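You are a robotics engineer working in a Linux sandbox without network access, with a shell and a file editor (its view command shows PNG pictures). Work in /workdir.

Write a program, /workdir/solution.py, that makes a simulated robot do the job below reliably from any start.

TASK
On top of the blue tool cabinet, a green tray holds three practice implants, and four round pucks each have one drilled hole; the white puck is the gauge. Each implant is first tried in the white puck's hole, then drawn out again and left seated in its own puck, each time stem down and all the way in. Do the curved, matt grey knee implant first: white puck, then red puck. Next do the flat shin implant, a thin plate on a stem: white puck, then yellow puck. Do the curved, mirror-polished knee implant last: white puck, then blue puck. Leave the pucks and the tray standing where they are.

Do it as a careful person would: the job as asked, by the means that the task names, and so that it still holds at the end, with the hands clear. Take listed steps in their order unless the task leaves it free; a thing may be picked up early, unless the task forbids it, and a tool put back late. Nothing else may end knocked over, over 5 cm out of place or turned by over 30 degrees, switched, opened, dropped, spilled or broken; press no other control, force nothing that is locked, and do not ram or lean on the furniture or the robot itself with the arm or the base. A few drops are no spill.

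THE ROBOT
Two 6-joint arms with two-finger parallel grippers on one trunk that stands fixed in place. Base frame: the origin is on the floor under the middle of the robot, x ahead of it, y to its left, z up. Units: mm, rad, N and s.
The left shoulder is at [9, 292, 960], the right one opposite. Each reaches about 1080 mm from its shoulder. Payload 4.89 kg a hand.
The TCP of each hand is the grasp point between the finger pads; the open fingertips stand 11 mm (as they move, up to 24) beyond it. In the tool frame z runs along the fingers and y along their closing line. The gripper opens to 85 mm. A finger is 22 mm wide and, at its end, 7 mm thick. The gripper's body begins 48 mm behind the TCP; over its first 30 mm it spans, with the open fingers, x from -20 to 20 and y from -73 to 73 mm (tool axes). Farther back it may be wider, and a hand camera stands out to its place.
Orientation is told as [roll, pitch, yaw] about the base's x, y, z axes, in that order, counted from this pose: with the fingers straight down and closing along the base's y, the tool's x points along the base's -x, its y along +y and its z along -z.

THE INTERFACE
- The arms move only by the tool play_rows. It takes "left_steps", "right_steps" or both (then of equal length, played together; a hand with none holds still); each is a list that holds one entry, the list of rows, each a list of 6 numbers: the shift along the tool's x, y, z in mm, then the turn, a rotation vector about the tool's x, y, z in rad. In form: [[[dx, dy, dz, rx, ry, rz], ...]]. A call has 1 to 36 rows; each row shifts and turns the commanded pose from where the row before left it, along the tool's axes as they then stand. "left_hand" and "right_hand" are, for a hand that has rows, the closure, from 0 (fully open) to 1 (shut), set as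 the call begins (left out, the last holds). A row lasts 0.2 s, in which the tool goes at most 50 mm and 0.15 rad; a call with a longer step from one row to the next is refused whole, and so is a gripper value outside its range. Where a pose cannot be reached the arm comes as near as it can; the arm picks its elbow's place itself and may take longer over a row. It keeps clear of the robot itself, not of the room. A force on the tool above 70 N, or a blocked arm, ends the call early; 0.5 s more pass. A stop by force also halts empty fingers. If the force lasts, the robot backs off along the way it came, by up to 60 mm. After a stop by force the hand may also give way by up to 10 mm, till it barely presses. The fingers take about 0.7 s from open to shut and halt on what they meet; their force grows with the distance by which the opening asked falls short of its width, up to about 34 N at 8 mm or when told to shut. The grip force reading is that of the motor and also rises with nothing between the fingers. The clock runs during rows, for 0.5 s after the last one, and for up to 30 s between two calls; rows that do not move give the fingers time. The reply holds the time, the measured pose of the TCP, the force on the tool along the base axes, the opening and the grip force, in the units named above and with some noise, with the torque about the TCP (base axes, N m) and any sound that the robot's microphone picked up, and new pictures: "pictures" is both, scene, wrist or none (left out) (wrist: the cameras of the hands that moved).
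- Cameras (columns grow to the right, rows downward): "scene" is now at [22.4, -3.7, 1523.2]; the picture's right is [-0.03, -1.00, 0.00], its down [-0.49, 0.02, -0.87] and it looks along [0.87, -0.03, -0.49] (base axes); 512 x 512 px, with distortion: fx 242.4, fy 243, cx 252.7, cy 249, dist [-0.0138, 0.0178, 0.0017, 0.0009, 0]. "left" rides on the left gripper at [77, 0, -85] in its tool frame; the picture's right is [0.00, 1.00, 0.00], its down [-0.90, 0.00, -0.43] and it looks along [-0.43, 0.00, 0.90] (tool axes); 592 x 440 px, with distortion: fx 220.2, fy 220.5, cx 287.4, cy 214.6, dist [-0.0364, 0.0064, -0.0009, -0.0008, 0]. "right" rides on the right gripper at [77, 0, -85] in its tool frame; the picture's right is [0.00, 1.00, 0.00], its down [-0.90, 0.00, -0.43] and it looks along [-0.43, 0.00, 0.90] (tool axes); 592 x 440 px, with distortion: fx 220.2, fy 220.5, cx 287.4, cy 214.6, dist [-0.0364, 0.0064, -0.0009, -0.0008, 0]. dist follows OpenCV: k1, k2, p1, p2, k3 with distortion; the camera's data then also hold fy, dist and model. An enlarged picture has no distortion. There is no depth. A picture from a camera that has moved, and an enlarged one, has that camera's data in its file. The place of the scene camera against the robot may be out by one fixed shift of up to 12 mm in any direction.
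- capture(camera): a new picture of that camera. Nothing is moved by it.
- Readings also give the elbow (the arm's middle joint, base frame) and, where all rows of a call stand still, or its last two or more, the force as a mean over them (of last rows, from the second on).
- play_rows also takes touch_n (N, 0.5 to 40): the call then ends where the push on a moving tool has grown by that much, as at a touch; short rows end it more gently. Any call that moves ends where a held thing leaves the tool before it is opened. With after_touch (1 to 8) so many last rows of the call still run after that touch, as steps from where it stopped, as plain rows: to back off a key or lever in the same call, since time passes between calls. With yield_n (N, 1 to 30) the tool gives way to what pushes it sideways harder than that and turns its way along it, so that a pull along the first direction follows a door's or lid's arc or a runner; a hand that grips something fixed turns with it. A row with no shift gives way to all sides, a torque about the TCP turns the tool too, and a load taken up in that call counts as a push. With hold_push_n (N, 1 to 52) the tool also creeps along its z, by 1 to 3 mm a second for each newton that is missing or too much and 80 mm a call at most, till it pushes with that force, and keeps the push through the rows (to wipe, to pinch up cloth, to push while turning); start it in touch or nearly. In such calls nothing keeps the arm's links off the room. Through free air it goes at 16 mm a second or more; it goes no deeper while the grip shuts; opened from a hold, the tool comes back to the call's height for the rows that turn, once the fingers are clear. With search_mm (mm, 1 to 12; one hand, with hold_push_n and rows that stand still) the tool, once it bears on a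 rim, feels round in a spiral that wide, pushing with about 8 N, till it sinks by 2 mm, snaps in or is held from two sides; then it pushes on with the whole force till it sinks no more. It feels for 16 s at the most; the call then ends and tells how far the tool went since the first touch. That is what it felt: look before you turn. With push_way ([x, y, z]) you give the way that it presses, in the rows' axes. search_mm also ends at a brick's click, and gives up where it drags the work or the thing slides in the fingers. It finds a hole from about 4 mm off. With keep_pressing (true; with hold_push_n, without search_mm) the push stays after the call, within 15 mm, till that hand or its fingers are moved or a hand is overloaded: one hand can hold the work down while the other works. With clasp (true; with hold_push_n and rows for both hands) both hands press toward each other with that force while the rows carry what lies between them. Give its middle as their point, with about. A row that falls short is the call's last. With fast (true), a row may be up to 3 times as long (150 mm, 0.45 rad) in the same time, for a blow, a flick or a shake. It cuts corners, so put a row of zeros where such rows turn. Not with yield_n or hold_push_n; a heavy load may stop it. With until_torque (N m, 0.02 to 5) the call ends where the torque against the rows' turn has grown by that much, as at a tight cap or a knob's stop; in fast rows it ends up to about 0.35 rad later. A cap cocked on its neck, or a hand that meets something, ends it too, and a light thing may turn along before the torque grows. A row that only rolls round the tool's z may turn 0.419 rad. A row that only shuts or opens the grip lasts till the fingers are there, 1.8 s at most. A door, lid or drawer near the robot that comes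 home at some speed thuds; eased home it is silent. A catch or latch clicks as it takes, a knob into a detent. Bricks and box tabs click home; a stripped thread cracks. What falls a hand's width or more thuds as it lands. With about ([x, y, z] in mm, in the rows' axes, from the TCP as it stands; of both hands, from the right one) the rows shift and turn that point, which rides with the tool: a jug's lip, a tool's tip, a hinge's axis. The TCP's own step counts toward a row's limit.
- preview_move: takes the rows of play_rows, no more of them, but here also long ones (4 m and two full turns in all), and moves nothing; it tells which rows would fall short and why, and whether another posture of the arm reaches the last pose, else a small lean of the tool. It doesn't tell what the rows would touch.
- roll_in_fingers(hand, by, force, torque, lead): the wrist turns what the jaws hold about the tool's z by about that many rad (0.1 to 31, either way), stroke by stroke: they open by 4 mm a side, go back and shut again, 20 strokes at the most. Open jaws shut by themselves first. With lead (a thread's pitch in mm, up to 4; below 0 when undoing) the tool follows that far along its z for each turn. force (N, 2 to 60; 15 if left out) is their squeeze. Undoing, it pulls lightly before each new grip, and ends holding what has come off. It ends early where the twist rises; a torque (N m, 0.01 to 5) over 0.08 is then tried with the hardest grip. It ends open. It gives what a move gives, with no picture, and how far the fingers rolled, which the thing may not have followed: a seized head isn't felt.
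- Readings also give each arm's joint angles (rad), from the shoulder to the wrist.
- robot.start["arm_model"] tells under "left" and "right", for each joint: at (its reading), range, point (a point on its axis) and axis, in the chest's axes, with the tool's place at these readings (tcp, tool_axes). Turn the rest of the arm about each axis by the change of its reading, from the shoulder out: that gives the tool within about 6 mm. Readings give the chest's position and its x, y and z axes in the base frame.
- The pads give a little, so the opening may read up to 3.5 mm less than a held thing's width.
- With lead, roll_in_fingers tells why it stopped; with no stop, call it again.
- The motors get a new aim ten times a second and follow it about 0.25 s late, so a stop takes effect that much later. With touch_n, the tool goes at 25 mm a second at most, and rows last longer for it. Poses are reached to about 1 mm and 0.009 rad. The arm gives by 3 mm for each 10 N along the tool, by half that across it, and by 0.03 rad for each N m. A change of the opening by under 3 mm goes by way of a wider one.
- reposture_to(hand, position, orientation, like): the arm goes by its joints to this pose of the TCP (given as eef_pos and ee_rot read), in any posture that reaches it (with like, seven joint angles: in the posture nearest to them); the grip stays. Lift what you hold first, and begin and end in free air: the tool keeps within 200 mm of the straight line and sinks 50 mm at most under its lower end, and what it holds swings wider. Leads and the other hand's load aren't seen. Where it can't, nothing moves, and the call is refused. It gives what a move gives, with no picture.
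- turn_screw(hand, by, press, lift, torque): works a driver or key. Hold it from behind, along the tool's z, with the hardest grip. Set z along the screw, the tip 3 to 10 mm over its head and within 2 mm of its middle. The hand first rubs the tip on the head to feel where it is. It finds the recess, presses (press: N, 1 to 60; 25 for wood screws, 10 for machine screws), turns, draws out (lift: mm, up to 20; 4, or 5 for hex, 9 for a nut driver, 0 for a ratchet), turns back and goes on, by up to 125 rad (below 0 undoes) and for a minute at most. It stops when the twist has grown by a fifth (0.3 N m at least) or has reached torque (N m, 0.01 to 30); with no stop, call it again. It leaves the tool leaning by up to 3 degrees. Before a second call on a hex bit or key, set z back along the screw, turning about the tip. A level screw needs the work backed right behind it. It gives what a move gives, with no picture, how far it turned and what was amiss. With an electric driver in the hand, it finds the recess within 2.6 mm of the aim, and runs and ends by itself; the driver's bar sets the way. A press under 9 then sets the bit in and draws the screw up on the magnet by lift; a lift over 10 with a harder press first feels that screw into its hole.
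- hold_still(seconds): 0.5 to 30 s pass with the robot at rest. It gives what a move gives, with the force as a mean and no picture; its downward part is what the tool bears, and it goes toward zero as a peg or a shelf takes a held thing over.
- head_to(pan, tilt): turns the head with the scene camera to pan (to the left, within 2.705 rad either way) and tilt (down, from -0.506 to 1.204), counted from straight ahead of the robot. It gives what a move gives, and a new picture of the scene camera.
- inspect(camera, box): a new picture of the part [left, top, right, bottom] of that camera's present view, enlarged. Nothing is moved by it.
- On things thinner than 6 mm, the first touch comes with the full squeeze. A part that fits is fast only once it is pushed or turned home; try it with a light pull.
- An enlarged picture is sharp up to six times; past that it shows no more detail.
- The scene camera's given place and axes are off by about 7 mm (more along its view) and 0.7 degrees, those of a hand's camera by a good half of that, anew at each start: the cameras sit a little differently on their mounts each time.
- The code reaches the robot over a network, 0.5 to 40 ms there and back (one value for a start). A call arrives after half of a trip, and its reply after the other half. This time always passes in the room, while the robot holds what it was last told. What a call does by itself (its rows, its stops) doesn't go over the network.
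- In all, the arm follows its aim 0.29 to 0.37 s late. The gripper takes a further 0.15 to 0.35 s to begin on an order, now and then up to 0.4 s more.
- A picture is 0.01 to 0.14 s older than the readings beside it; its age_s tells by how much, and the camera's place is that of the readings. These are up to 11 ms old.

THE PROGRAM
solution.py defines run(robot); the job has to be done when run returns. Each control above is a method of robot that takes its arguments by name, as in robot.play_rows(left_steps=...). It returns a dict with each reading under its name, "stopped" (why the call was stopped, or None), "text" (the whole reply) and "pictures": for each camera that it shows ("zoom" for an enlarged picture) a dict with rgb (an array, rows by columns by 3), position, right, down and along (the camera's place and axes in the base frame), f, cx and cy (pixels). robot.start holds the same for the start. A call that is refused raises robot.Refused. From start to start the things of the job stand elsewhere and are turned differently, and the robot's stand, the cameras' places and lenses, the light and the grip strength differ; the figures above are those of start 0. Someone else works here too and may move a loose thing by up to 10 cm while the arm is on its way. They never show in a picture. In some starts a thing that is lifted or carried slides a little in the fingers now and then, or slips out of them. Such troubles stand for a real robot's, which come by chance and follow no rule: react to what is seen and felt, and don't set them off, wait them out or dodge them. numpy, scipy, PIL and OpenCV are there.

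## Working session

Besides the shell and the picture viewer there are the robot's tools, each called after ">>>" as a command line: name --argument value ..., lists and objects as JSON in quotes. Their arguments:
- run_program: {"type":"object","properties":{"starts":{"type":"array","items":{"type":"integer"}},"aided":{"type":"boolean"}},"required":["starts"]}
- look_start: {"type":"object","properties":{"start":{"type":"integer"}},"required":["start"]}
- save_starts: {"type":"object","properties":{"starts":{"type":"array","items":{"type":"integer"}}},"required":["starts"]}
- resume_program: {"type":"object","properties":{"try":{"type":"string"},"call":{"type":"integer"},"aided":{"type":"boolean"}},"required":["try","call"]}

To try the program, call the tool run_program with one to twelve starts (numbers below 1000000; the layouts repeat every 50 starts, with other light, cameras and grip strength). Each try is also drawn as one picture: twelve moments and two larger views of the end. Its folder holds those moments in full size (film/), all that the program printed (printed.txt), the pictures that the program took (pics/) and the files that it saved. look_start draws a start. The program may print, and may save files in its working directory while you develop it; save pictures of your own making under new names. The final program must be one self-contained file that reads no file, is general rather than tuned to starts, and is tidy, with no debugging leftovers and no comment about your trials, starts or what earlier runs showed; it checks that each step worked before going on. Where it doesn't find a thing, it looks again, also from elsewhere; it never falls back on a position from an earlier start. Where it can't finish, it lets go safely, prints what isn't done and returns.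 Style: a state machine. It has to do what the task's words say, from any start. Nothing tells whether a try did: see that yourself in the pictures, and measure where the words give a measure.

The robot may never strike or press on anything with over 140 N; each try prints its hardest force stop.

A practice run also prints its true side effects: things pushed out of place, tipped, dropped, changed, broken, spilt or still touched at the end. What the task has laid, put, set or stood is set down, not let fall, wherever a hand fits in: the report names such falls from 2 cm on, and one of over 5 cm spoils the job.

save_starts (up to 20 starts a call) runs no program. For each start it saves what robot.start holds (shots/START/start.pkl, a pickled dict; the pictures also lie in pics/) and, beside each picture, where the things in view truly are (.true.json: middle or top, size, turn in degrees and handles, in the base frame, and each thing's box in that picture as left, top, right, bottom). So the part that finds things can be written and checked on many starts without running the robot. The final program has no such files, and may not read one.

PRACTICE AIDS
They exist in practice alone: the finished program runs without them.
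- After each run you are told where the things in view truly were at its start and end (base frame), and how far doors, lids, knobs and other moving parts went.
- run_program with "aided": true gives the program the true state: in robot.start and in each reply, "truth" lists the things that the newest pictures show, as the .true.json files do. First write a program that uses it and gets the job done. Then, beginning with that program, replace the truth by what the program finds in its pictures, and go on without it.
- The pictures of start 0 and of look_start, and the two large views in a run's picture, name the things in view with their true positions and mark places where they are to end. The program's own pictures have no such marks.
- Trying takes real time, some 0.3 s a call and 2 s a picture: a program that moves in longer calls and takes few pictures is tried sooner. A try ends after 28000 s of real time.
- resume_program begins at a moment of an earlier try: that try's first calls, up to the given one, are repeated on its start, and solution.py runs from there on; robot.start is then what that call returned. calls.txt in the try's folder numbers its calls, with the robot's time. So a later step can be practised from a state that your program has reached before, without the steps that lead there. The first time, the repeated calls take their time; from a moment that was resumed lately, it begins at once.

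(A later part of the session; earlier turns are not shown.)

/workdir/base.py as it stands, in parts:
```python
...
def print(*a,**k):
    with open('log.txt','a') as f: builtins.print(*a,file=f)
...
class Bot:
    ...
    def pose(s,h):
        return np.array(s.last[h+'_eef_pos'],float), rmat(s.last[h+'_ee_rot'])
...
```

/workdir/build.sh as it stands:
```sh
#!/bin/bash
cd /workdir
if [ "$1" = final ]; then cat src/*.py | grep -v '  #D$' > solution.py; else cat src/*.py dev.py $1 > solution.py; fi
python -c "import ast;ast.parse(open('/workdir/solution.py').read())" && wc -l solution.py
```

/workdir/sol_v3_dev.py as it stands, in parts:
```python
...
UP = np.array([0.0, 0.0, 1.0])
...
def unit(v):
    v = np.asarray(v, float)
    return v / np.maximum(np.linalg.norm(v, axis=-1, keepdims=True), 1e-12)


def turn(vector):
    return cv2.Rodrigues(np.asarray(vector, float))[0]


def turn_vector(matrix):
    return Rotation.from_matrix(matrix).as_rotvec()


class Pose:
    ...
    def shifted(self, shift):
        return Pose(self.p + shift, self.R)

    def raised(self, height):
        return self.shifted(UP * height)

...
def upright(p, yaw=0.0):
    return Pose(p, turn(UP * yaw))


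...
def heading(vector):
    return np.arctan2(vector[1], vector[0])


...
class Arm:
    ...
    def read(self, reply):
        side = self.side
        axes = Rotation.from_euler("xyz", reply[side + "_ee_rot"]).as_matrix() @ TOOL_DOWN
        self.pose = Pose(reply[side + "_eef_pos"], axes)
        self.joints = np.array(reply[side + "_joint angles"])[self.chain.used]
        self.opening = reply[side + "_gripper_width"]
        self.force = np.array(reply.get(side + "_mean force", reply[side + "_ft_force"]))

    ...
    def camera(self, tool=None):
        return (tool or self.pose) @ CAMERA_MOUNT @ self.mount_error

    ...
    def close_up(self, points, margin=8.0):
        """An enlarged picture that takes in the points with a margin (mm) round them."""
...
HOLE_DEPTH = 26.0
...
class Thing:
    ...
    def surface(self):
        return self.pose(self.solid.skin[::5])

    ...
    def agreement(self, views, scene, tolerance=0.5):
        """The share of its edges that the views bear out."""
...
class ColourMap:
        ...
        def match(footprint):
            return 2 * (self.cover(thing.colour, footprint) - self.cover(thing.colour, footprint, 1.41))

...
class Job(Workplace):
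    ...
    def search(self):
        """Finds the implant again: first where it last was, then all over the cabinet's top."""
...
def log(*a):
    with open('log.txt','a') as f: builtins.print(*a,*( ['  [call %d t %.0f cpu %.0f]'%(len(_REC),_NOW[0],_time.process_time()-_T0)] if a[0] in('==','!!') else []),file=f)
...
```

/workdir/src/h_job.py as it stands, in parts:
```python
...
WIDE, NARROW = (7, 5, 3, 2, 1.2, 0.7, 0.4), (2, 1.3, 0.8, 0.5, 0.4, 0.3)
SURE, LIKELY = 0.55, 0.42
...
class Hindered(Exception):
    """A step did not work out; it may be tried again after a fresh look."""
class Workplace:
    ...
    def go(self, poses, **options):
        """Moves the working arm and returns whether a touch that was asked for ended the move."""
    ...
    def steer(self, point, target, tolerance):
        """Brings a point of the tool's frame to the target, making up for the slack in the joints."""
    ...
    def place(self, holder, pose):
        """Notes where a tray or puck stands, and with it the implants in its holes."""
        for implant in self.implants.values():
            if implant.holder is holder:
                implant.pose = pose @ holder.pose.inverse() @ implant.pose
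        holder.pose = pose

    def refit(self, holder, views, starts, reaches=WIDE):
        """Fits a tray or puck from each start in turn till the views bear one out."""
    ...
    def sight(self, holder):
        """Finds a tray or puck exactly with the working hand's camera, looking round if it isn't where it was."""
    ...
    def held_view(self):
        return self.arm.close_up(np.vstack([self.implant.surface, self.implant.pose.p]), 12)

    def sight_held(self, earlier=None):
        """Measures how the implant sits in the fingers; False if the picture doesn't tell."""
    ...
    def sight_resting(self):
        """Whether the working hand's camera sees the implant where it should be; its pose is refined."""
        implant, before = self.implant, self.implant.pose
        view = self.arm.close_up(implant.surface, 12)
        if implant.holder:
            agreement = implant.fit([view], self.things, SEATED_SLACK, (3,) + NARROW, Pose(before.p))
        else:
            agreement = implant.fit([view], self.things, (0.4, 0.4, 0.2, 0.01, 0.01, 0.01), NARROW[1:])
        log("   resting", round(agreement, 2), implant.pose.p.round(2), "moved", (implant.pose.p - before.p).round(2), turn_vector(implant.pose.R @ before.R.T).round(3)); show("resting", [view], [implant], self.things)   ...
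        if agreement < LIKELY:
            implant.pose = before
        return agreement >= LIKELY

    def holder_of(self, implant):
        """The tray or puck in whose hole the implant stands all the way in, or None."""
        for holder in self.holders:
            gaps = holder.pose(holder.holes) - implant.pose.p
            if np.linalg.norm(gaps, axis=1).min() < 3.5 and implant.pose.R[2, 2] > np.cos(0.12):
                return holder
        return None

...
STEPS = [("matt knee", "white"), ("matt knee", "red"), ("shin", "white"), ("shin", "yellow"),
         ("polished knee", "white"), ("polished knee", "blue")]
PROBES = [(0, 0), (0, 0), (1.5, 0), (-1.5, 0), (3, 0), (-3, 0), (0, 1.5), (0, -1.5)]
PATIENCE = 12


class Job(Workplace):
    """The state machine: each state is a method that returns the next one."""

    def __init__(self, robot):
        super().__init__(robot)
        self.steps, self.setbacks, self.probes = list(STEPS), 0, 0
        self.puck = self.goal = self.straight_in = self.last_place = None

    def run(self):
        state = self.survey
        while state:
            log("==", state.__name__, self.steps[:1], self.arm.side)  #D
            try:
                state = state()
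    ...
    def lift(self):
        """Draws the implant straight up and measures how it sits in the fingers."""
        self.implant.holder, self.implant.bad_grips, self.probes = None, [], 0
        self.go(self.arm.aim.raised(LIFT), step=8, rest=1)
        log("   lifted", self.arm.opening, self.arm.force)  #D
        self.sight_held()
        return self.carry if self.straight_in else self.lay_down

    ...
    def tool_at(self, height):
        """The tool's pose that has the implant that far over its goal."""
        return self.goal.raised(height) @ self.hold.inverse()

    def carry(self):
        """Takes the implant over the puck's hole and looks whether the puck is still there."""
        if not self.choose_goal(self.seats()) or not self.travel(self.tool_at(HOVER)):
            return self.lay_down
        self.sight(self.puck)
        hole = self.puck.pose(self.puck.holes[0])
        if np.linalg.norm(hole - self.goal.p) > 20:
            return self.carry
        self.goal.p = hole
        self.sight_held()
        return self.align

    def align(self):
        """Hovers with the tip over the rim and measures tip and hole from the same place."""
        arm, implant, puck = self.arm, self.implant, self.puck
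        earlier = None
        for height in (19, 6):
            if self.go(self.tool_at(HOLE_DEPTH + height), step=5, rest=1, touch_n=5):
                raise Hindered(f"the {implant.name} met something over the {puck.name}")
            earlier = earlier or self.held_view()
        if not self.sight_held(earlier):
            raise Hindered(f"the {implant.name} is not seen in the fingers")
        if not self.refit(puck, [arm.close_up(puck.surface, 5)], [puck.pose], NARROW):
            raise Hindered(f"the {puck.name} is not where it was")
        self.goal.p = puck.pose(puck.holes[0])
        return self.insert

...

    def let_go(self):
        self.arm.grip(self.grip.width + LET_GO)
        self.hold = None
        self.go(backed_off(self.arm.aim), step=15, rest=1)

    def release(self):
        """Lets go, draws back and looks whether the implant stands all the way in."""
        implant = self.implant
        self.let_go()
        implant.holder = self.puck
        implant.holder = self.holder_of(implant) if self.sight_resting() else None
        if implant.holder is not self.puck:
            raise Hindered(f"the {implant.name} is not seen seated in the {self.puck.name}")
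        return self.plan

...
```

```bash
cd /workdir; cat st.py; python st.py 014; grep -h "inserted" runs/014_start*/log.txt | awk '{print}' | head -120
```

```text
import glob,re,collections,numpy as np,sys
R=collections.defaultdict(list)
for f in sorted(sum([glob.glob(f'runs/{n}_*/log.txt') for n in sys.argv[1:]],[])):
    step=None; out=[]; st=None; n=0
    for l in open(f):
        m=re.match(r"== (\w+) \[\('(.*?)', '(.*?)'\)\]",l)
        if m: st=m[1]; step=m[2]
        m=re.match(r"\s+(resting|held) ([\d.]+)",l)
        if m: R[m[1],st,step].append(float(m[2]))
        m=re.match(r"\s+ident (\w+).*?\[(.*)\]",l)
        if m:
            a=[float(x) for x in re.findall(r"\(([\d.]+), \(",m[2])]; k=2 if m[1]=='matt' else 1; R['ident',m[1],'true'].append(a[k-1]); R['ident',m[1],'false'].append(-a[k])
        m=re.match(r"\s+glitter (\S+) (\S+)",l)
        if m: a,b=sorted(map(float,m.groups())); R['glitter','ratio',''].append(b/a)
        m=re.match(r"\s+inserted (\w+) \[(.*?)\].*probe (\d+)",l)
        if m and float(m[2].split()[2])<3: out.append(step[0]+m[3])
    print(f[5:16],' '.join(out))
for k in sorted(R): print(*k,len(R[k]),np.percentile(R[k],[0,10,50]).round(2))
014_start0/ m4 m0 s4 s2 p0 p0
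014_start10 m0 m0 s0 s0 p0 p0
014_start11 m0 m0 s0 s1 p0 p0
014_start12 m0 m1 s0 s0 p9 p0
014_start13 m1 m0 s0 s0 p0 p0
014_start14 m0 m0 s1 s0 p1 p0
014_start15 m0 m0 s0 s0 p2 p1
014_start7/ m0 m0 s0 s0 p0 p0
014_start8/ m0 m1 s2 s1 p0 p0
014_start9/ m0 m0 s0 s0 p0 p0
glitter ratio  10 [5.06 5.57 6.17]
held align matt knee 24 [0.74 0.78 0.82]
held align polished knee 26 [0.71 0.71 0.78]
held align shin 26 [0.7  0.71 0.76]
held carry matt knee 20 [0.69 0.78 0.82]
held carry polished knee 21 [0.58 0.66 0.74]
held carry shin 20 [0.66 0.7  0.73]
held lay_down shin 1 [0.82 0.82 0.82]
held lift matt knee 23 [0.52 0.74 0.8 ]
held lift polished knee 20 [0.69 0.76 0.8 ]
held lift shin 24 [0.67 0.69 0.74]
ident matt false 10 [-0.29 -0.26 -0.24]
ident matt true 10 [0.43 0.44 0.54]
ident shin false 10 [-0.29 -0.29 -0.27]
ident shin true 10 [0.68 0.7  0.74]
resting approach matt knee 23 [0.59 0.65 0.75]
resting approach polished knee 20 [0.7  0.74 0.77]
resting approach shin 25 [0.58 0.64 0.73]
resting release matt knee 20 [0.61 0.72 0.78]
resting release polished knee 20 [0.64 0.7  0.79]
resting release shin 20 [0.61 0.66 0.74]
   inserted True [-0.66 -0.09 24.91] [ 0.7  0.  -1.8] [ 0.     0.003 -0.001] probe 0 <52>
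   inserted True [-0.32 -0.42 24.63] [-0.6 -0.1 -2.3] [0.003 0.014 0.005] probe 1 <55>
   inserted True [ 1.   -0.28 24.55] [ 0.5  0.7 -3.4] [0.002 0.012 0.004] probe 2 <56>
   inserted True [-2.03 -0.31 24.3 ] [ 0.4 -0.1 -3. ] [0.001 0.011 0.002] probe 3 <57>
   inserted True [ 1.92 -0.51 -1.88] [ 0.1  0.3 -1.9] [0.004 0.016 0.003] probe 4
   inserted True [-1.2   0.73  0.15] [ 0.7 -0.6 -2.4] [-0.001 -0.002 -0.008] probe 0
   inserted True [-0.14 -0.02 25.1 ] [0.6 0.5 1.3] [-0.006 -0.026  0.003] probe 0 <121>
   inserted True [-0.45  0.67 25.19] [ 0.6 -0.5  1.1] [-0.004 -0.005  0.007] probe 1 <124>
   inserted True [ 1.45 -0.23 25.19] [-1.   0.2  0.4] [-0.004 -0.005  0.007] probe 2 <125>
   inserted True [-2.06 -0.05 25.09] [-0.7  0.2  0.6] [-0.004 -0.005  0.005] probe 3 <126>
   inserted True [ 3.84 -1.15 -0.91] [0.1 0.4 0.4] [-0.004 -0.005  0.005] probe 4
   inserted True [-0.76  0.49 25.57] [1.  0.  0.7] [-0.003 -0.005  0.006] probe 0 <134>
   inserted True [ 0.09  0.02 25.37] [1.4 0.3 0.9] [-0.001 -0.004  0.006] probe 1 <137>
   inserted True [ 1.19 -1.38 -0.63] [ 0.   0.5 -0.1] [-0.001 -0.004  0.006] probe 2
   inserted True [ 0.53  0.36 -0.47] [-0.2  0.  -2.8] [-0.006 -0.015  0.014] probe 0
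   inserted True [ 0.15  0.17 -0.41] [ 1.2 -0.3 -1.9] [-0.005 -0.01   0.01 ] probe 0
   inserted True [-0.18 -0.34  0.1 ] [ 0.5  0.3 -1.8] [-0.001 -0.006  0.   ] probe 0
   inserted True [ 0.33 -0.29  0.25] [ 0.4 -0.1 -2.1] [-0.001 -0.004 -0.007] probe 0
   inserted True [0.28 0.52 0.09] [-0.6 -0.1  0.3] [-0.001  0.003 -0.005] probe 0
   inserted True [-0.15 -0.59 -0.17] [ 0.1  0.4 -0.1] [-0.001 -0.001 -0.003] probe 0
   inserted True [ 0.18 -0.5   0.09] [-1.  -0.1 -1.7] [ 0.004 -0.009 -0.01 ] probe 0
   inserted True [-0.1   0.26  0.42] [-0.6  0.6 -2.8] [ 0.004 -0.003 -0.002] probe 0
   inserted True [ 0.11 -0.09 -0.04] [ 1.3  0.1 -1.1] [ 0.002 -0.002 -0.003] probe 0
   inserted True [-0.28 -0.74  0.39] [ 0.   0.3 -1.4] [ 0.004 -0.003 -0.002] probe 0
   inserted True [ 0.01  0.04 -0.29] [-0.5 -0.3  0.7] [-0.001 -0.006 -0.008] probe 0
   inserted True [ 0.01 -0.59 25.65] [ 0.2  0.5 -0.1] [ 0.003  0.003 -0.004] probe 0 <61>
   inserted True [-0.28 -0.39 -0.07] [-0.8  1.   0.7] [ 0.004  0.003 -0.003] probe 1
   inserted True [ 0.3   0.   -0.06] [ 1.1 -0.9 -2.6] [ 0.002 -0.003 -0.003] probe 0
   inserted True [0.15 0.32 0.35] [-0.3 -0.2 -1.9] [ 0.002 -0.012  0.002] probe 0
   inserted True [-0.32 -0.4  -0.05] [-0.3  0.4 -2.6] [ 0.007 -0.001 -0.003] probe 0
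   inserted True [-0.57  0.12 26.18] [ 0.4 -0.6 -1.9] [ 0.007 -0.009 -0.002] probe 0 <42>
   inserted True [-0.16  0.37  0.08] [ 0.  -0.2 -0.5] [-0.001  0.001 -0.002] probe 1
   inserted True [-0.43  0.87 -0.15] [ 0.5 -0.6  1.2] [-0.002 -0.001 -0.001] probe 0
   inserted True [-0.5   1.47 -0.38] [ 0.  -0.4 -0.3] [ 0.003  0.004 -0.002] probe 0
   inserted True [ 0.29 -0.08 25.06] [ 0.4 -0.6 -2.3] [-0.004 -0.     0.002] probe 0 <66>
   inserted True [-0.42  0.24 25.44] [-0.6  0.  -0.7] [-0.003  0.003  0.   ] probe 1 <69>
   inserted True [ 1.88  0.54 25.14] [-1.   0.3 -1.8] [-0.003  0.003 -0.002] probe 2 <70>
   inserted True [-0.92  0.14 25.34] [ 1.6  0.2 -1.4] [-0.003  0.003  0.   ] probe 3 <71>
   inserted True [ 3.51  2.51 25.24] [-0.1  0.  -1.9] [-0.002  0.001 -0.002] probe 4 <72>
   inserted True [-2.52 -1.46 25.44] [ 0.1  0.5 -2.8] [-0.003  0.003 -0.002] probe 5 <73>
   inserted True [-1.02  1.74 25.44] [-1.6 -0.2 -1.9] [-0.003  0.003 -0.002] probe 6 <74>
   inserted True [ 0.28 -0.96 25.04] [-0.3 -0.2 -2.9] [-0.003  0.003  0.   ] probe 7 <75>
   inserted True [ 0.07  0.43 25.  ] [ 0.4  0.3 -2.4] [-0.003  0.002 -0.002] probe 8 <80>
   inserted True [ 0.5   0.72 -0.86] [-1.4  0.2 -2.6] [-0.006  0.006  0.002] probe 9
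   inserted True [ 0.15  0.87 -0.03] [ 0.2 -0.6 -2.8] [ 0.004 -0.001  0.004] probe 0
   inserted True [ 0.64 -0.65 26.2 ] [ 0.2  0.5 -2.7] [ 0.003 -0.002  0.   ] probe 0 <36>
   inserted True [-0.18 -0.26  0.46] [-0.2 -0.7 -2.3] [ 0.002 -0.004 -0.001] probe 1
   inserted True [ 1.65 -0.21  0.14] [-1.   0.6 -2.3] [ 0.002 -0.012 -0.001] probe 0
   inserted True [ 0.34 -1.66 -0.08] [-0.2 -0.5 -0.2] [-0.006  0.003 -0.003] probe 0
   inserted True [-0.35 -1.29 -0.11] [0.  0.4 1. ] [0.001 0.002 0.006] probe 0
   inserted True [ 0.52 -0.27  0.19] [-0.1  1.1 -2.7] [-0.006 -0.019 -0.001] probe 0
   inserted True [-0.07  0.28  0.43] [ 0.1 -0.7 -3. ] [0.    0.001 0.002] probe 0
   inserted True [ 0.59 -0.61 -0.04] [ 0.5 -0.3 -3.2] [ 0.003 -0.007 -0.003] probe 0
   inserted True [ 0.55 -0.79 -0.02] [ 0.9  0.4 -1.9] [-0.005 -0.     0.002] probe 0
   inserted True [-0.82  0.43 25.29] [ 0.1 -0.2  0.2] [-0.002 -0.001  0.002] probe 0 <47>
   inserted True [ 0.33 -0.2  -0.49] [-0.2  0.7  0.4] [-0.003 -0.001  0.008] probe 1
   inserted True [ 0.11  0.78 -0.23] [-0.1  0.   0.6] [-0.002  0.002 -0.006] probe 0
   inserted True [-0.09 -0.35 25.81] [-0.6  0.1 -2.1] [ 0.005 -0.018  0.001] probe 0 <64>
   inserted True [ 0.24  0.31 -0.07] [-0.5  0.  -2.7] [-0.005  0.002  0.002] probe 1
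   inserted True [ 0.67 -0.8   0.42] [ 0.4 -0.1 -2.3] [-0.003 -0.016  0.002] probe 0
   inserted True [ 0.46 -0.05  0.56] [-0.1 -0.2 -2.2] [ 0.006 -0.006  0.003] probe 0
   inserted True [-0.35 -0.32  0.18] [-0.3 -0.8 -2.5] [ 0.004 -0.007 -0.003] probe 0
   inserted True [ 0.12 -0.31 -0.18] [0.7 0.5 0.7] [ 0.    -0.003 -0.003] probe 0
   inserted True [ 0.42  0.5  -0.04] [ 0.3  0.1 -0.4] [-0.006 -0.001  0.003] probe 0
   inserted True [0.78 0.42 4.41] [-0.3 -1.  -2.9] [-0.002 -0.01   0.009] probe 0 <63>
   inserted True [-0.31 -0.25 25.76] [-0.8  0.  -3.1] [ 0.02  -0.033 -0.003] probe 1 <66>
   inserted True [ 1.49  0.35 -0.34] [ 0.3 -0.7 -1. ] [ 0.02  -0.033 -0.003] probe 2
   inserted True [-0.78 -0.14 26.19] [ 0.4 -0.7 -1.4] [ 0.001 -0.018 -0.002] probe 0 <84>
   inserted True [-0.36 -0.92 -0.07] [-0.3  0.4 -2.1] [0.003 0.001 0.008] probe 1
   inserted True [ 1.29 -0.12  0.04] [ 0.8 -0.1 -1.7] [ 0.004 -0.     0.005] probe 0
   inserted True [-0.48  0.89  0.39] [ 0.2 -0.1 -1.8] [ 0.006 -0.005  0.001] probe 0
   inserted True [ 0.7   1.   -0.29] [0.1 0.3 0.5] [ 0.    -0.003 -0.003] probe 0
   inserted True [-0.88  0.24 -0.44] [-0.1  0.5  0.1] [-0.004  0.003 -0.   ] probe 0
   inserted True [0.44 0.11 0.04] [-0.3  0.4 -4. ] [ 0.004 -0.007 -0.01 ] probe 0
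   inserted True [-0.87  0.85 -0.12] [-0.8  0.  -2.6] [ 0.001 -0.015  0.001] probe 0
   inserted True [-0.4   0.65  0.15] [ 0.8 -0.1 -3. ] [ 0.002  0.002 -0.001] probe 0
   inserted True [-1.04 -0.1  25.81] [ 0.1 -0.1 -2. ] [ 0.007 -0.001  0.002] probe 0 <50>
   inserted True [ 1.65  1.34 -0.16] [-0.3  0.  -1.3] [ 0.007 -0.001  0.001] probe 1
   inserted True [ 0.11  0.02 25.27] [0.  0.3 0.9] [ 0.008  0.005 -0.006] probe 0 <60>
   inserted True [-0.35  0.02 25.27] [0.1 0.1 0. ] [0.007 0.002 0.005] probe 1 <63>
   inserted True [ 1.25  1.52 -0.73] [0.5 0.  0.5] [0.007 0.002 0.005] probe 2
   inserted True [ 0.19 -0.44 25.57] [0.7 0.2 0.9] [ 0.006  0.001 -0.002] probe 0 <71>
   inserted True [-0.71 -0.   -0.36] [ 0.4 -0.1  0.7] [ 0.006  0.003 -0.006] probe 1
   inserted True [ 1.2  -0.74  0.2 ] [-0.4  0.7 -1.4] [-0.006 -0.008 -0.   ] probe 0
   inserted True [ 0.32 -1.06  0.31] [ 0.5  0.2 -2.7] [-0.012 -0.003 -0.   ] probe 0
   inserted True [ 0.45  0.84 -0.14] [ 0.3 -0.5 -1.9] [0.003 0.003 0.005] probe 0
   inserted True [0.13 0.1  0.26] [ 0.  -0.5 -2.4] [ 0.002  0.001 -0.004] probe 0
   inserted True [-0.18 -0.03 -0.24] [0.1 0.5 1.3] [ 0.005 -0.002  0.   ] probe 0
   inserted True [ 0.82  0.61 -0.29] [ 0.8 -0.2  0.3] [ 0.003 -0.007  0.   ] probe 0
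   inserted True [-0.63  0.33 -0.15] [ 0.  -0.8 -3.6] [ 0.001 -0.019 -0.01 ] probe 0
   inserted True [-0.57  0.16 -0.01] [-0.6 -0.3 -1.8] [ 0.001  0.001 -0.003] probe 0
```

```bash
cd /workdir; grep -B12 -A14 '!!' runs/014_start15/log.txt | cut -c1-220; grep -h "resting" runs/014_start*/log.txt | awk '{print}' | python -c "
import sys,re,numpy as np
M=[]
for l in sys.stdin:
    m=re.search(r'moved \[(.*?)\] \[(.*?)\]',l); M.append([float(x) for x in (m[1]+' '+m[2]).split()])
M=np.array(M); print(np.percentile(np.abs(M),[50,90,99,100],axis=0).round(3))"
```

```text
   steer [0.21 0.15 1.34]
   steer [0.21 0.15 0.14]
   inserted True [-0.31 -0.25 25.76] [-0.8  0.  -3.1] [ 0.02  -0.033 -0.003] probe 1 <66>
== insert [('polished knee', 'white')] right   [call 156 t 258 cpu 56]
   steer [ 1.49  0.63 -2.26]
   steer [ 0.29 -0.47 -1.26]
   steer [-0.11 -0.47  0.94]
   steer [ 0.89  0.43 -0.46]
   steer [-0.41  0.43 -0.46]
   inserted True [ 1.49  0.35 -0.34] [ 0.3 -0.7 -1. ] [ 0.02  -0.033 -0.003] probe 2
== release [('polished knee', 'white')] right   [call 162 t 268 cpu 56]
   resting 0.7 [589.6 131.  979.9] moved [ 1.95  1.04 -0.74] [-0.022  0.047  0.014] <67>
!! release the polished knee is not seen seated in the white puck   [call 165 t 272 cpu 57]
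== search [('polished knee', 'white')] right   [call 165 t 272 cpu 57]
   refit white puck [585.93 129.19 961.16] 0.59 <68>
   refit yellow puck [794.95  29.4  961.03] 0.81 <69>
   refit blue puck [771.55 156.14 960.88] 0.71 <70>
   over <71>
   metal [628.    99.   990.83] 0.33406052
   refit white puck [587.61 129.1  960.45] 0.64 <72> <73> <74>
   examine [ 604.    120.   1029.83] [0.72, 0.72] middle [ 589.5  129.6 1018.9] axis [0.07 0.03 1.  ] y [-0.5   0.87  0.01] <75> <76> <77>
== plan [('polished knee', 'white')] left   [call 175 t 294 cpu 79]
   plan left direct [ 0.6  0.  71.3] [ 0.43  0.   -0.9 ] 60 84 0.0 way [ 0.32  0.19 -0.93]
== approach [('polished knee', 'blue')] left   [call 175 t 294 cpu 82]
   resting 0.74 [587.43 128.79 979.48] moved [ 0.53  0.23 -0.6 ] [-0.012  0.01  -0.001] <78>
== grasp [('polished knee', 'blue')] left   [call 178 t 318 cpu 82]
   steer [-2.61 -0.67 -3.38]
[[0.305 0.295 0.205 0.005 0.005 0.003]
 [1.098 0.863 0.692 0.013 0.03  0.023]
 [1.783 1.403 1.159 0.045 0.069 0.037]
 [1.95  2.11  1.74  0.048 0.079 0.079]]
```

```bash
cd /workdir; cp -r src src_v3; python - <<'E'
import re
p='src/h_job.py'; s=open(p).read()

s=s.replace('''PROBES = [(0, 0), (0, 0), (1.5, 0), (-1.5, 0), (3, 0), (-3, 0), (0, 1.5), (0, -1.5)]
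PATIENCE = 12
''','''PATIENCE = 12


def likeliest_hole(misses, sight):
    """How far beside the place seen the hole most likely is, after the tip has met the rim at these misses.

    A camera errs most along its line of sight, and the height of the touches tells by how much.
    """
    places = np.stack(np.meshgrid(*[np.linspace(-6, 6, 49)] * 2), -1)
    centre = 0.8 * sight[:2] / sight[2] * np.mean([miss[2] - HOLE_DEPTH for miss in misses] or [0])
    chance = (1 + np.sum((places - centre) ** 2, -1) / 2) ** -2
    for miss in misses:
        chance *= 1 - 0.85 * np.exp(-(np.linalg.norm(places - miss[:2], axis=-1) / 1.1) ** 4)
    chance = cv2.GaussianBlur(chance, (0, 0), 2.5)
    return np.r_[places[np.unravel_index(chance.argmax(), chance.shape)], 0]
''')
s=s.replace('''        self.steps, self.setbacks, self.probes = list(STEPS), 0, 0
''','''        self.steps, self.setbacks, self.touches = list(STEPS), 0, []
''')
s=s.replace('''        self.implant.holder, self.implant.bad_grips, self.probes = None, [], 0
''','''        self.implant.holder, self.implant.bad_grips = None, []
''')
s=s.replace('''        self.goal.p = hole
        self.sight_held()
''','''        self.goal.p, self.touches = hole, []
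        self.sight_held()
''')
a=s.index('    def align(self):'); b=s.index('    def let_go(self):')
s=s[:a]+'''    def check_puck(self):
        puck = self.puck
        if not self.refit(puck, [self.arm.close_up(puck.surface, 5)], [puck.pose], NARROW):
            raise Hindered(f"the {puck.name} is not where it was")
        self.goal.p = puck.pose(puck.holes[0])

    def align(self):
        """Hovers with the tip over the rim and measures tip and hole from the same place."""
        earlier = None
        for height in (19, 6):
            if self.go(self.tool_at(HOLE_DEPTH + height), step=5, rest=1, touch_n=5):
                raise Hindered(f"the {self.implant.name} met something over the {self.puck.name}")
            earlier = earlier or self.held_view()
        if not self.sight_held(earlier):
            raise Hindered(f"the {self.implant.name} is not seen in the fingers")
        self.check_puck()
        return self.insert

    def insert(self):
        """Lowers the stem till it touches; if that is short of the hole's floor, lifts it and tries a little aside."""
        arm, implant, floor = self.arm, self.implant, self.goal.p
        misses = [miss for miss in (tool(self.hold.p) - floor for tool in self.touches) if abs(miss[2] - HOLE_DEPTH) < 4]
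        aside = likeliest_hole(misses, floor + UP * HOLE_DEPTH - arm.camera().p)
        self.steer(self.hold.p, floor + aside + UP * (HOLE_DEPTH + 3), 0.4)
        height = implant.pose.p[2] - floor[2]
        levels = np.r_[height - 1:HOLE_DEPTH - 4:-1, HOLE_DEPTH - 6:3:-3, 3:-5:-1]
        touched = self.go([arm.aim.raised(level - height) for level in levels], touch_n=3)
        short = implant.pose.p[2] - floor[2]
        log("   inserted", touched, (implant.pose.p - floor).round(2), arm.force, turn_vector(implant.pose.R @ self.goal.R.T).round(3), "aside", aside[:2], "sight", ((floor + UP * HOLE_DEPTH - arm.camera().p)[:2] / (arm.camera().p - floor - UP * HOLE_DEPTH)[2]).round(2), "probe", len(self.touches))  #D
        if short < 3:
            return self.release
        self.touches.append(arm.pose)
        self.go(arm.aim.raised(HOLE_DEPTH + 5 - short), step=5)
        if len(self.touches) > 14:
            raise Hindered(f"the stem does not enter the {self.puck.name}")
        return self.align if len(self.touches) % 6 == 2 or short < HOLE_DEPTH - 4 else self.insert

'''+s[b:]
s=s.replace('''        """Lets go, draws back and looks whether the implant stands all the way in."""
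        implant = self.implant
        self.let_go()
        implant.holder = self.puck
''','''        """Lets go if the puck is round the stem, draws back and looks whether the implant stands all the way in."""
        implant = self.implant
        self.check_puck()
        self.let_go()
        implant.holder, implant.pose = self.puck, upright(self.goal.p, heading(implant.pose.R[:, 0]))
''')
s=s.replace('''            gaps = holder.pose(holder.holes) - implant.pose.p
            if np.linalg.norm(gaps, axis=1).min() < 3.5 and implant.pose.R[2, 2] > np.cos(0.12):
''','''            gaps = (holder.pose(holder.holes) - implant.pose.p) / (6, 6, 3)
            if np.linalg.norm(gaps, axis=1).min() < 1 and implant.pose.R[2, 2] > np.cos(0.15):
''')
s=s.replace('''        implant, before = self.implant, self.implant.pose
        view = self.arm.close_up(implant.surface, 12)
''','''        implant, before = self.implant, self.implant.pose
        view = self.arm.close_up(implant.surface, 12)
''')
open(p,'w').write(s)
E
grep -n "probes\|PROBES" src/*.py mc.py; sed -n 1,200p mc.py | head -120
```

```text
# offline Monte Carlo of the planner with a kinematic fake robot. python mc.py SEED0 COUNT [implant]
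import sys,os
src=''.join(l for f in sorted(__import__('glob').glob('/workdir/src/*.py')) for l in open(f) if not l.rstrip().endswith('  #D'))
from tl import *
open('/tmp/mc_src%d.py'%os.getpid(),'w').write(src); exec(compile(src,'/tmp/mc_src%d.py'%os.getpid(),'exec'))
for n in ('knee_solid','shin_solid','puck_solid','tray_solid','knee_grips','shin_grips'): globals()[n]=functools.cache(globals()[n])
class Fake:
    class Refused(Exception): pass
    def __init__(s,st): s.start=st; s.r={k:v for k,v in st.items() if k!='pictures'}; s.job=None; s.short=0; s.rep=0
    def put(s,side,pose,q):
        s.r[side+'_eef_pos']=pose.p; s.r[side+'_ee_rot']=Rotation.from_matrix(pose.R@TOOL_DOWN).as_euler('xyz'); s.r[side+'_joint angles']=np.insert(q,2,0)
    def play_rows(s,**k):
        side='left' if 'left_steps' in k else 'right'; arm=s.job.arms[side=='right']; pose,q=arm.aim,arm.joints; got=arm.pose
        if side+'_hand' in k: c=k[side+'_hand']; s.r[side+'_gripper_width']=s.job.grip.width if c==1 else 85*(1-c)
        for row in k[side+'_steps'][0]:
            pose=pose@Pose(row[:3],turn(row[3:])); n=arm.chain.solve(pose,q,0.0)
            if n is None: s.short+=1; break
            q,got=n,pose
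        s.put(side,got,q); return dict(s.r,stopped=None)
    def reposture_to(s,hand,position,orientation,like):
        s.rep+=1; arm=s.job.arms[hand=='right']; p=Pose(position,Rotation.from_euler('xyz',orientation).as_matrix()@TOOL_DOWN)
        s.put(hand,p,arm.chain.solve(p,np.array(like)[arm.chain.used],0)); return dict(s.r,stopped=None)
def com(solid): return np.argwhere(solid.filled).mean(0)*solid.cell+solid.low
def settle(job,imp,pose,rng,n=1500,step=1.0):
    T=job.terrain(imp); H=cv2.erode(T.tight,cv2.getStructuringElement(cv2.MORPH_ELLIPSE,(3,3))); c=com(imp.solid); P=imp.solid.skin[::3]-c
    def h(x,R): W=P@R.T+np.r_[x,0]; return np.max(H[tuple(T.cells(W).T)]-W[:,2])
    x,R=pose(c)[:2],pose.R; e=h(x,R)
    for i in range(n):
        a=step*10**rng.uniform(-1,0); x2=np.clip(x+rng.normal(0,2.5*a,2),job.top[0]+35,job.top[1]-35); R2=turn(rng.normal(0,.07*a,3))@R; e2=h(x2,R2)
        if e2<e-0.03*np.linalg.norm(x2-x)-1e-3: x,R,e=x2,R2,e2
    return Pose(np.r_[x,e]-R@c,R)
class Sim(Job):
    def sight(s,h): pass
    def sight_held(s): pass
    def sight_resting(s): return True
    def refit(s,*a): return True
    def search(s):
        s.arm.grip(85)
        if not s.implant.holder: s.implant.pose=settle(s,s.implant,s.implant.pose,s.rng,600,.6)
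        s.use_nearest(s.implant.middle)
        for slant, swing in ((0.1, 0), (0.7, -1.1), (0.7, 1.1)): s.view_from(s.implant.middle, 230, slant, swing)
        return s.plan
    def holder_of(s,i): return i.holder
    def insert(s):
        s.go(s.tool_at(0)); return s.release
Arm.close_up=lambda *a:None
def setup(start):
    st=pickle.load(open(f'/workdir/shots/{start}/start.pkl','rb')); rb=Fake(st); job=rb.job=Sim(rb); T={}
    for c in ('scene','left','right'):
        for t in json.load(open(f'/workdir/shots/{start}/pics/000_{c}.true.json'))['things']: T[t['name']]=t
    try:
        for c,p in job.pucks.items(): p.pose=upright(T[c+' puck socket']['top']).at_height(960)
        job.tray.pose=upright(T['socket tray']['centre']).at_height(960)
        for n,k in (('matt knee','matt knee implant'),('shin','flat shin implant'),('polished knee','polished knee implant')):
            job.implants[n].pose=upright(T[k]['centre']).at_height(968); job.implants[n].holder=job.tray
    except KeyError: return None
    tops=[ColourMap(mkview(st['pictures'][c],Pose()),960).cabinet() for c in ('left','right')]; job.top=np.mean([t for t in tops if t is not None],0)
    for a in job.arms:
        a.pose=a.aim=a.chain.forward(a.joints)[0]; rb.put(a.side,a.pose,a.joints)
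    for a in job.arms: job.use(a)
    job.park(); return job
def drive(job,state,until):
    trace=[]
    while state and len(job.steps)>until and state!=job.finish:
        name=state.__name__
        try:
            state=state()
            if name=='plan' and state==job.approach: trace.append('%s%s%g'%(job.arm.side[0],'' if job.straight_in else '-lay',job.grip.width))
            if name=='carry' and state==job.lay_down: trace.append('carry>lay')
        except Hindered as e:
            trace.append('!'+name+':'+str(e)[:22])
            if sum(t[0]=='!' for t in trace)>1 or name=='plan': break
            state=job.after_trouble(state)
        if len(trace)>9: break
    return trace
def case(seed,which=None):
    rng=np.random.default_rng(seed); job=None
    while not job: start=int(rng.integers(30)); job=setup(start)
    job.rng=rng; leg=int(rng.integers(6)) if which is None else 2*which+int(rng.integers(2))
    for n,c in STEPS[:leg]: i=job.implants[n]; i.holder=job.pucks[c]; i.pose=upright(i.holder.pose(PUCK_HOLES[0]),rng.uniform(-1,1))
    job.steps=list(STEPS[leg:]); imp=job.implant=job.implants[STEPS[leg][0]]; a=imp.pose.p; b=job.pucks[STEPS[leg][1]].pose.p
    at=a+(b-a)*np.clip(rng.uniform(-.3,1.3),0,1)+rng.normal(0,[25,70][rng.integers(2)],3); at[:2]=np.clip(at[:2],job.top[0]+45,job.top[1]-45)
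    R=Rotation.random(random_state=seed).as_matrix(); imp.holder=None
    imp.pose=settle(job,imp,Pose(at-R@imp.solid.centre,R),rng,int(rng.choice([500,1500]))); return job,start,leg
if __name__=='__main__':
    import builtins; out=builtins.print; print=lambda *a:None
    if sys.argv[1]=='nominal':
        for s in range(30):
            job=setup(s)
            if job: t=time.time(); tr=drive(job,job.plan,0); job.park(); out(s,len(job.steps),tr,job.robot.short,job.robot.rep,round(time.time()-t),flush=True)
    else:
      for seed in range(int(sys.argv[1]),int(sys.argv[1])+int(sys.argv[2])):
        job,start,leg=case(seed,int(sys.argv[3]) if len(sys.argv)>3 else None); imp=job.implant; m,ax,y=imp.middle,imp.pose.R[:,2],imp.pose.R[:,1]; t=time.time()
        job.use_nearest(m); job.view_from(m,230,.7,1.1); tr=drive(job,job.plan,5-leg)
        out(seed,'OK ' if len(job.steps)<=5-leg else 'BAD','s%d'%start,imp.name[:4],leg,m.round(),'az %.2f yz %.2f'%(ax[2],y[2]),' '.join(tr),'short',job.robot.short,job.robot.rep,'%.0fs'%(time.time()-t),flush=True)
```

```bash
cd /workdir; python - <<'E'
p='src/h_job.py'; s=open(p).read()
a=s.index('    def check_puck(self):'); b=s.index('    def insert(self):')
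s=s[:a]+'''    def align(self):
        """Hovers with the tip over the rim and measures tip and hole from the same place."""
        implant, puck, earlier = self.implant, self.puck, None
        for height in (19, 6):
            if self.go(self.tool_at(HOLE_DEPTH + height), step=5, rest=1, touch_n=5):
                raise Hindered(f"the {implant.name} met something over the {puck.name}")
            earlier = earlier or self.held_view()
        if not self.sight_held(earlier):
            raise Hindered(f"the {implant.name} is not seen in the fingers")
        if not self.refit(puck, [self.arm.close_up(puck.surface, 5)], [puck.pose], NARROW):
            raise Hindered(f"the {puck.name} is not where it was")
        self.goal.p = puck.pose(puck.holes[0])
        return self.insert

'''+s[b:]
s=s.replace('''        if short < 3:
            return self.release
''','''        if short < 3: log("   puck round it", round(self.puck.agreement([arm.close_up(self.puck.surface, 5)], self.things, 2.0), 2))  #D
        if short < 3 and self.puck.agreement([arm.close_up(self.puck.surface, 5)], self.things, 2.0) > LIKELY:
            return self.release
''')
s=s.replace('''        """Lets go if the puck is round the stem, draws back and looks whether the implant stands all the way in."""
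        implant = self.implant
        self.check_puck()
''','''        """Lets go, draws back and looks whether the implant stands all the way in."""
        implant = self.implant
''')
open(p,'w').write(s)
E
cat > e9.py <<'E'
# belief test: pretends that a thing was moved, by shifting what the program believes (dev only)
_rng=np.random.default_rng(); _approach,_carry=Job.approach,Job.carry
def _shift(job,holder):
    for _ in range(200):
        d=np.r_[_rng.uniform(30,100)*unit(_rng.normal(size=2)),0]; q=holder.pose.shifted(d); q.R=turn(UP*_rng.uniform(-.3,.3))@q.R if holder is job.tray else q.R
        P=q(holder.solid.skin[::9])
        if np.all(P[:,:2]>job.top[0]+12) and np.all(P[:,:2]<job.top[1]-12) and all(np.linalg.norm(P[:,None,:2]-o.surface[None,::9,:2],axis=-1).min()>(3 if holder is job.tray else 8) and np.linalg.norm((o.middle-q.p)[:2])>90 for o in job.holders if o is not holder):
            log('   TEST SHIFT',holder.name,d.round(0)); job.place(holder,q); return
def approach(self):
    done=self.__dict__.setdefault('_moved',set()); k=('a',self.steps[0])
    if k not in done and self.implant.holder:
        done.add(k)
        if _rng.random()<.35: _shift(self,self.implant.holder)
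    return _approach(self)
def carry(self):
    done=self.__dict__.setdefault('_moved',set()); k=('c',self.steps[0])
    if k not in done:
        done.add(k)
        if _rng.random()<.35: _shift(self,self.puck)
    return _carry(self)
Job.approach,Job.carry=approach,carry
E
./build.sh e9.py; python - <<'E'
import glob,re,numpy as np
for f in sorted(glob.glob('/workdir/runs/01[1-4]_*/log.txt')):
    P={}
    for l in open(f):
        m=re.match(r"\s+refit (\w+ ?\w*) \[(.*?)\] ([\d.]+)",l)
        if m and float(m[3])>.55:
            p=np.array(m[2].split(),float); 
            if m[1] in P and np.linalg.norm((p-P[m[1]])[:2])>14: print(f,m[1],P[m[1]],p)
            P[m[1]]=p
E
```

```text
1688 solution.py
/workdir/runs/011_start0/log.txt white puck [615.96 183.15 960.24] [593.06 184.38 960.15]
/workdir/runs/011_start0/log.txt tray [ 709.22 -108.82  959.89] [680.68 -99.98 961.18]
/workdir/runs/011_start2/log.txt white puck [629.65 207.32 960.09] [623.08 186.83 961.34]
/workdir/runs/011_start2/log.txt tray [678.   -83.56 960.7 ] [671.69 -99.44 960.  ]
/workdir/runs/011_start2/log.txt red puck [ 840.34 -128.58  959.96] [ 838.5  -148.3   959.64]
/workdir/runs/011_start2/log.txt yellow puck [834.97 101.27 960.02] [833.67  82.9  960.08]
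/workdir/runs/011_start2/log.txt blue puck [792.28 262.77 959.95] [789.51 245.68 959.87]
/workdir/runs/011_start3/log.txt white puck [616.05  62.11 960.24] [595.98  48.33 958.79]
/workdir/runs/011_start3/log.txt tray [ 638.28 -223.22  960.23] [ 620.57 -231.92  960.52]
/workdir/runs/011_start3/log.txt red puck [ 854.84 -246.64  960.07] [ 820.6  -252.45  959.86]
/workdir/runs/011_start3/log.txt yellow puck [830.75 -56.81 960.08] [802.62 -69.38 959.89]
/workdir/runs/011_start3/log.txt blue puck [784.63  84.07 960.04] [757.61  66.55 959.83]
/workdir/runs/011_start4/log.txt white puck [572.22  57.57 959.87] [585.22  39.39 961.31]
/workdir/runs/011_start4/log.txt tray [ 555.07 -211.37  959.62] [ 570.44 -231.57  960.18]
/workdir/runs/011_start4/log.txt red puck [ 716.28 -250.53  959.89] [ 739.46 -273.97  960.3 ]
/workdir/runs/011_start4/log.txt yellow puck [706.99 -22.53 959.89] [726.21 -41.89 960.26]
/workdir/runs/011_start4/log.txt blue puck [616.08 195.99 959.87] [631.29 179.16 960.1 ]
/workdir/runs/011_start5/log.txt white puck [614.53 182.64 960.01] [587.12 185.9  959.26]
/workdir/runs/011_start5/log.txt tray [ 686.2  -108.35  959.74] [ 669.01 -106.51  960.07]
/workdir/runs/011_start5/log.txt red puck [937.09 -72.21 960.02] [889.36 -60.83 960.45]
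/workdir/runs/011_start5/log.txt yellow puck [893.7   66.2  960.01] [859.46  74.33 960.26]
/workdir/runs/011_start5/log.txt blue puck [879.42 201.24 959.98] [840.68 205.32 960.21]
/workdir/runs/011_start7/log.txt white puck [659.02  24.81 960.28] [624.3   10.2  958.31]
/workdir/runs/011_start7/log.txt tray [ 645.62 -214.89  960.25] [ 619.71 -226.13  960.51]
/workdir/runs/011_start8/log.txt white puck [620.96 164.62 960.13] [609.92 152.45 960.14]
/workdir/runs/012_start2/log.txt white puck [629.87 207.39 960.1 ] [623.41 186.84 961.33]
/workdir/runs/012_start2/log.txt tray [677.23 -84.24 960.41] [671.58 -99.39 959.95]
/workdir/runs/012_start2/log.txt yellow puck [835.14 101.61 960.01] [833.54  81.78 960.1 ]
/workdir/runs/012_start2/log.txt red puck [ 840.31 -127.96  959.97] [ 839.32 -148.67  959.85]
/workdir/runs/012_start2/log.txt blue puck [792.14 262.83 959.92] [790.42 244.88 959.84]
/workdir/runs/012_start3/log.txt white puck [616.13  61.93 960.24] [595.77  48.6  958.8 ]
/workdir/runs/012_start3/log.txt tray [ 634.96 -223.38  960.29] [ 620.61 -232.36  960.84]
/workdir/runs/012_start3/log.txt red puck [ 858.86 -248.79  959.91] [ 821.32 -254.09  960.14]
/workdir/runs/012_start3/log.txt blue puck [784.55  84.16 960.04] [758.41  64.81 959.87]
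/workdir/runs/012_start3/log.txt yellow puck [830.72 -56.93 960.17] [802.9  -70.11 960.  ]
/workdir/runs/012_start4/log.txt white puck [572.01  57.26 959.92] [584.92  40.27 961.32]
/workdir/runs/012_start4/log.txt tray [ 555.27 -212.54  959.94] [ 571.21 -231.25  960.24]
/workdir/runs/012_start4/log.txt red puck [ 715.91 -250.35  959.91] [ 739.54 -274.81  960.19]
/workdir/runs/012_start4/log.txt yellow puck [706.53 -23.38 959.88] [726.86 -43.17 960.08]
/workdir/runs/012_start4/log.txt blue puck [616.07 195.73 959.89] [631.67 178.54 959.99]
/workdir/runs/013_start3/log.txt white puck [616.21  62.   960.22] [595.94  48.23 958.83]
/workdir/runs/013_start3/log.txt yellow puck [830.22 -56.51 960.17] [794.73 -67.6  959.31]
/workdir/runs/013_start3/log.txt blue puck [784.77  83.69 960.02] [760.2   64.46 960.79]
/workdir/runs/013_start3/log.txt tray [ 635.68 -222.9   959.82] [ 620.98 -232.57  960.54]
/workdir/runs/013_start3/log.txt red puck [ 864.23 -249.83  959.9 ] [ 821.67 -252.53  960.07]
/workdir/runs/013_start4/log.txt white puck [572.04  57.27 959.93] [585.34  40.23 961.34]
/workdir/runs/013_start4/log.txt yellow puck [706.51 -23.4  959.87] [725.56 -42.07 961.05]
/workdir/runs/013_start4/log.txt blue puck [615.82 195.78 959.89] [629.69 181.31 961.09]
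/workdir/runs/013_start4/log.txt red puck [ 716.11 -250.79  959.91] [ 740.61 -274.54  960.29]
/workdir/runs/013_start4/log.txt tray [ 555.33 -211.87  959.66] [ 570.4  -232.99  959.48]
/workdir/runs/014_start0/log.txt white puck [616.1  183.56 960.23] [593.01 184.06 960.22]
/workdir/runs/014_start0/log.txt yellow puck [910.8   73.45 960.02] [872.06  76.82 961.12]
/workdir/runs/014_start0/log.txt blue puck [799.9  265.4  960.05] [766.28 265.98 960.61]
/workdir/runs/014_start0/log.txt tray [ 709.19 -108.31  959.97] [ 680.12 -100.78  961.4 ]
/workdir/runs/014_start0/log.txt red puck [ 920.28 -133.41  960.  ] [ 880.56 -121.98  960.85]
/workdir/runs/014_start11/log.txt white puck [620.8   96.58 960.1 ] [606.46  86.26 961.  ]
/workdir/runs/014_start11/log.txt yellow puck [826.11 -30.38 960.03] [809.66 -39.99 960.35]
/workdir/runs/014_start11/log.txt tray [ 653.72 -195.8   960.18] [ 639.59 -200.92  960.75]
/workdir/runs/014_start11/log.txt red puck [ 867.36 -252.52  960.  ] [ 852.   -255.62  960.56]
/workdir/runs/014_start13/log.txt yellow puck [774.48  41.45 960.07] [764.53  30.23 961.02]
/workdir/runs/014_start13/log.txt red puck [ 812.61 -137.8   960.07] [ 798.64 -140.88  959.68]
/workdir/runs/014_start14/log.txt white puck [616.87 105.89 960.17] [591.41 112.07 961.42]
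/workdir/runs/014_start14/log.txt yellow puck [851.78 -37.3  960.04] [825.22 -34.05 960.07]
/workdir/runs/014_start14/log.txt tray [ 660.6  -206.41  960.26] [ 637.36 -200.13  959.82]
/workdir/runs/014_start14/log.txt red puck [ 867.16 -229.2   959.98] [ 837.2  -219.81  959.85]
/workdir/runs/014_start14/log.txt blue puck [823.65 135.34 959.99] [793.67 137.13 959.9 ]
/workdir/runs/014_start7/log.txt white puck [659.4   25.29 960.26] [624.04  10.12 958.29]
/workdir/runs/014_start7/log.txt yellow puck [ 838.82 -105.49  960.19] [ 791.63 -112.19  959.15]
/workdir/runs/014_start7/log.txt blue puck [772.67 212.84 960.18] [724.37 189.59 958.89]
/workdir/runs/014_start7/log.txt red puck [ 817.37 -264.02  960.03] [ 781.17 -274.26  960.37]
/workdir/runs/014_start7/log.txt tray [ 645.69 -214.88  960.2 ] [ 619.31 -225.75  961.  ]
/workdir/runs/014_start8/log.txt white puck [621.05 164.5  960.14] [610.18 152.33 960.12]
/workdir/runs/014_start8/log.txt yellow puck [878.33  29.33 959.93] [867.2   18.   961.05]
/workdir/runs/014_start8/log.txt blue puck [760.79 253.79 959.96] [745.57 241.5  960.76]
/workdir/runs/014_start9/log.txt white puck [506.76 174.44 960.32] [491.45 160.08 959.42]
/workdir/runs/014_start9/log.txt yellow puck [801.19  57.93 960.21] [784.87  50.37 961.18]
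/workdir/runs/014_start9/log.txt blue puck [710.49 252.37 960.14] [695.71 240.51 960.67]
/workdir/runs/014_start9/log.txt red puck [ 833.4  -121.71  960.1 ] [ 814.31 -130.61  960.88]
```

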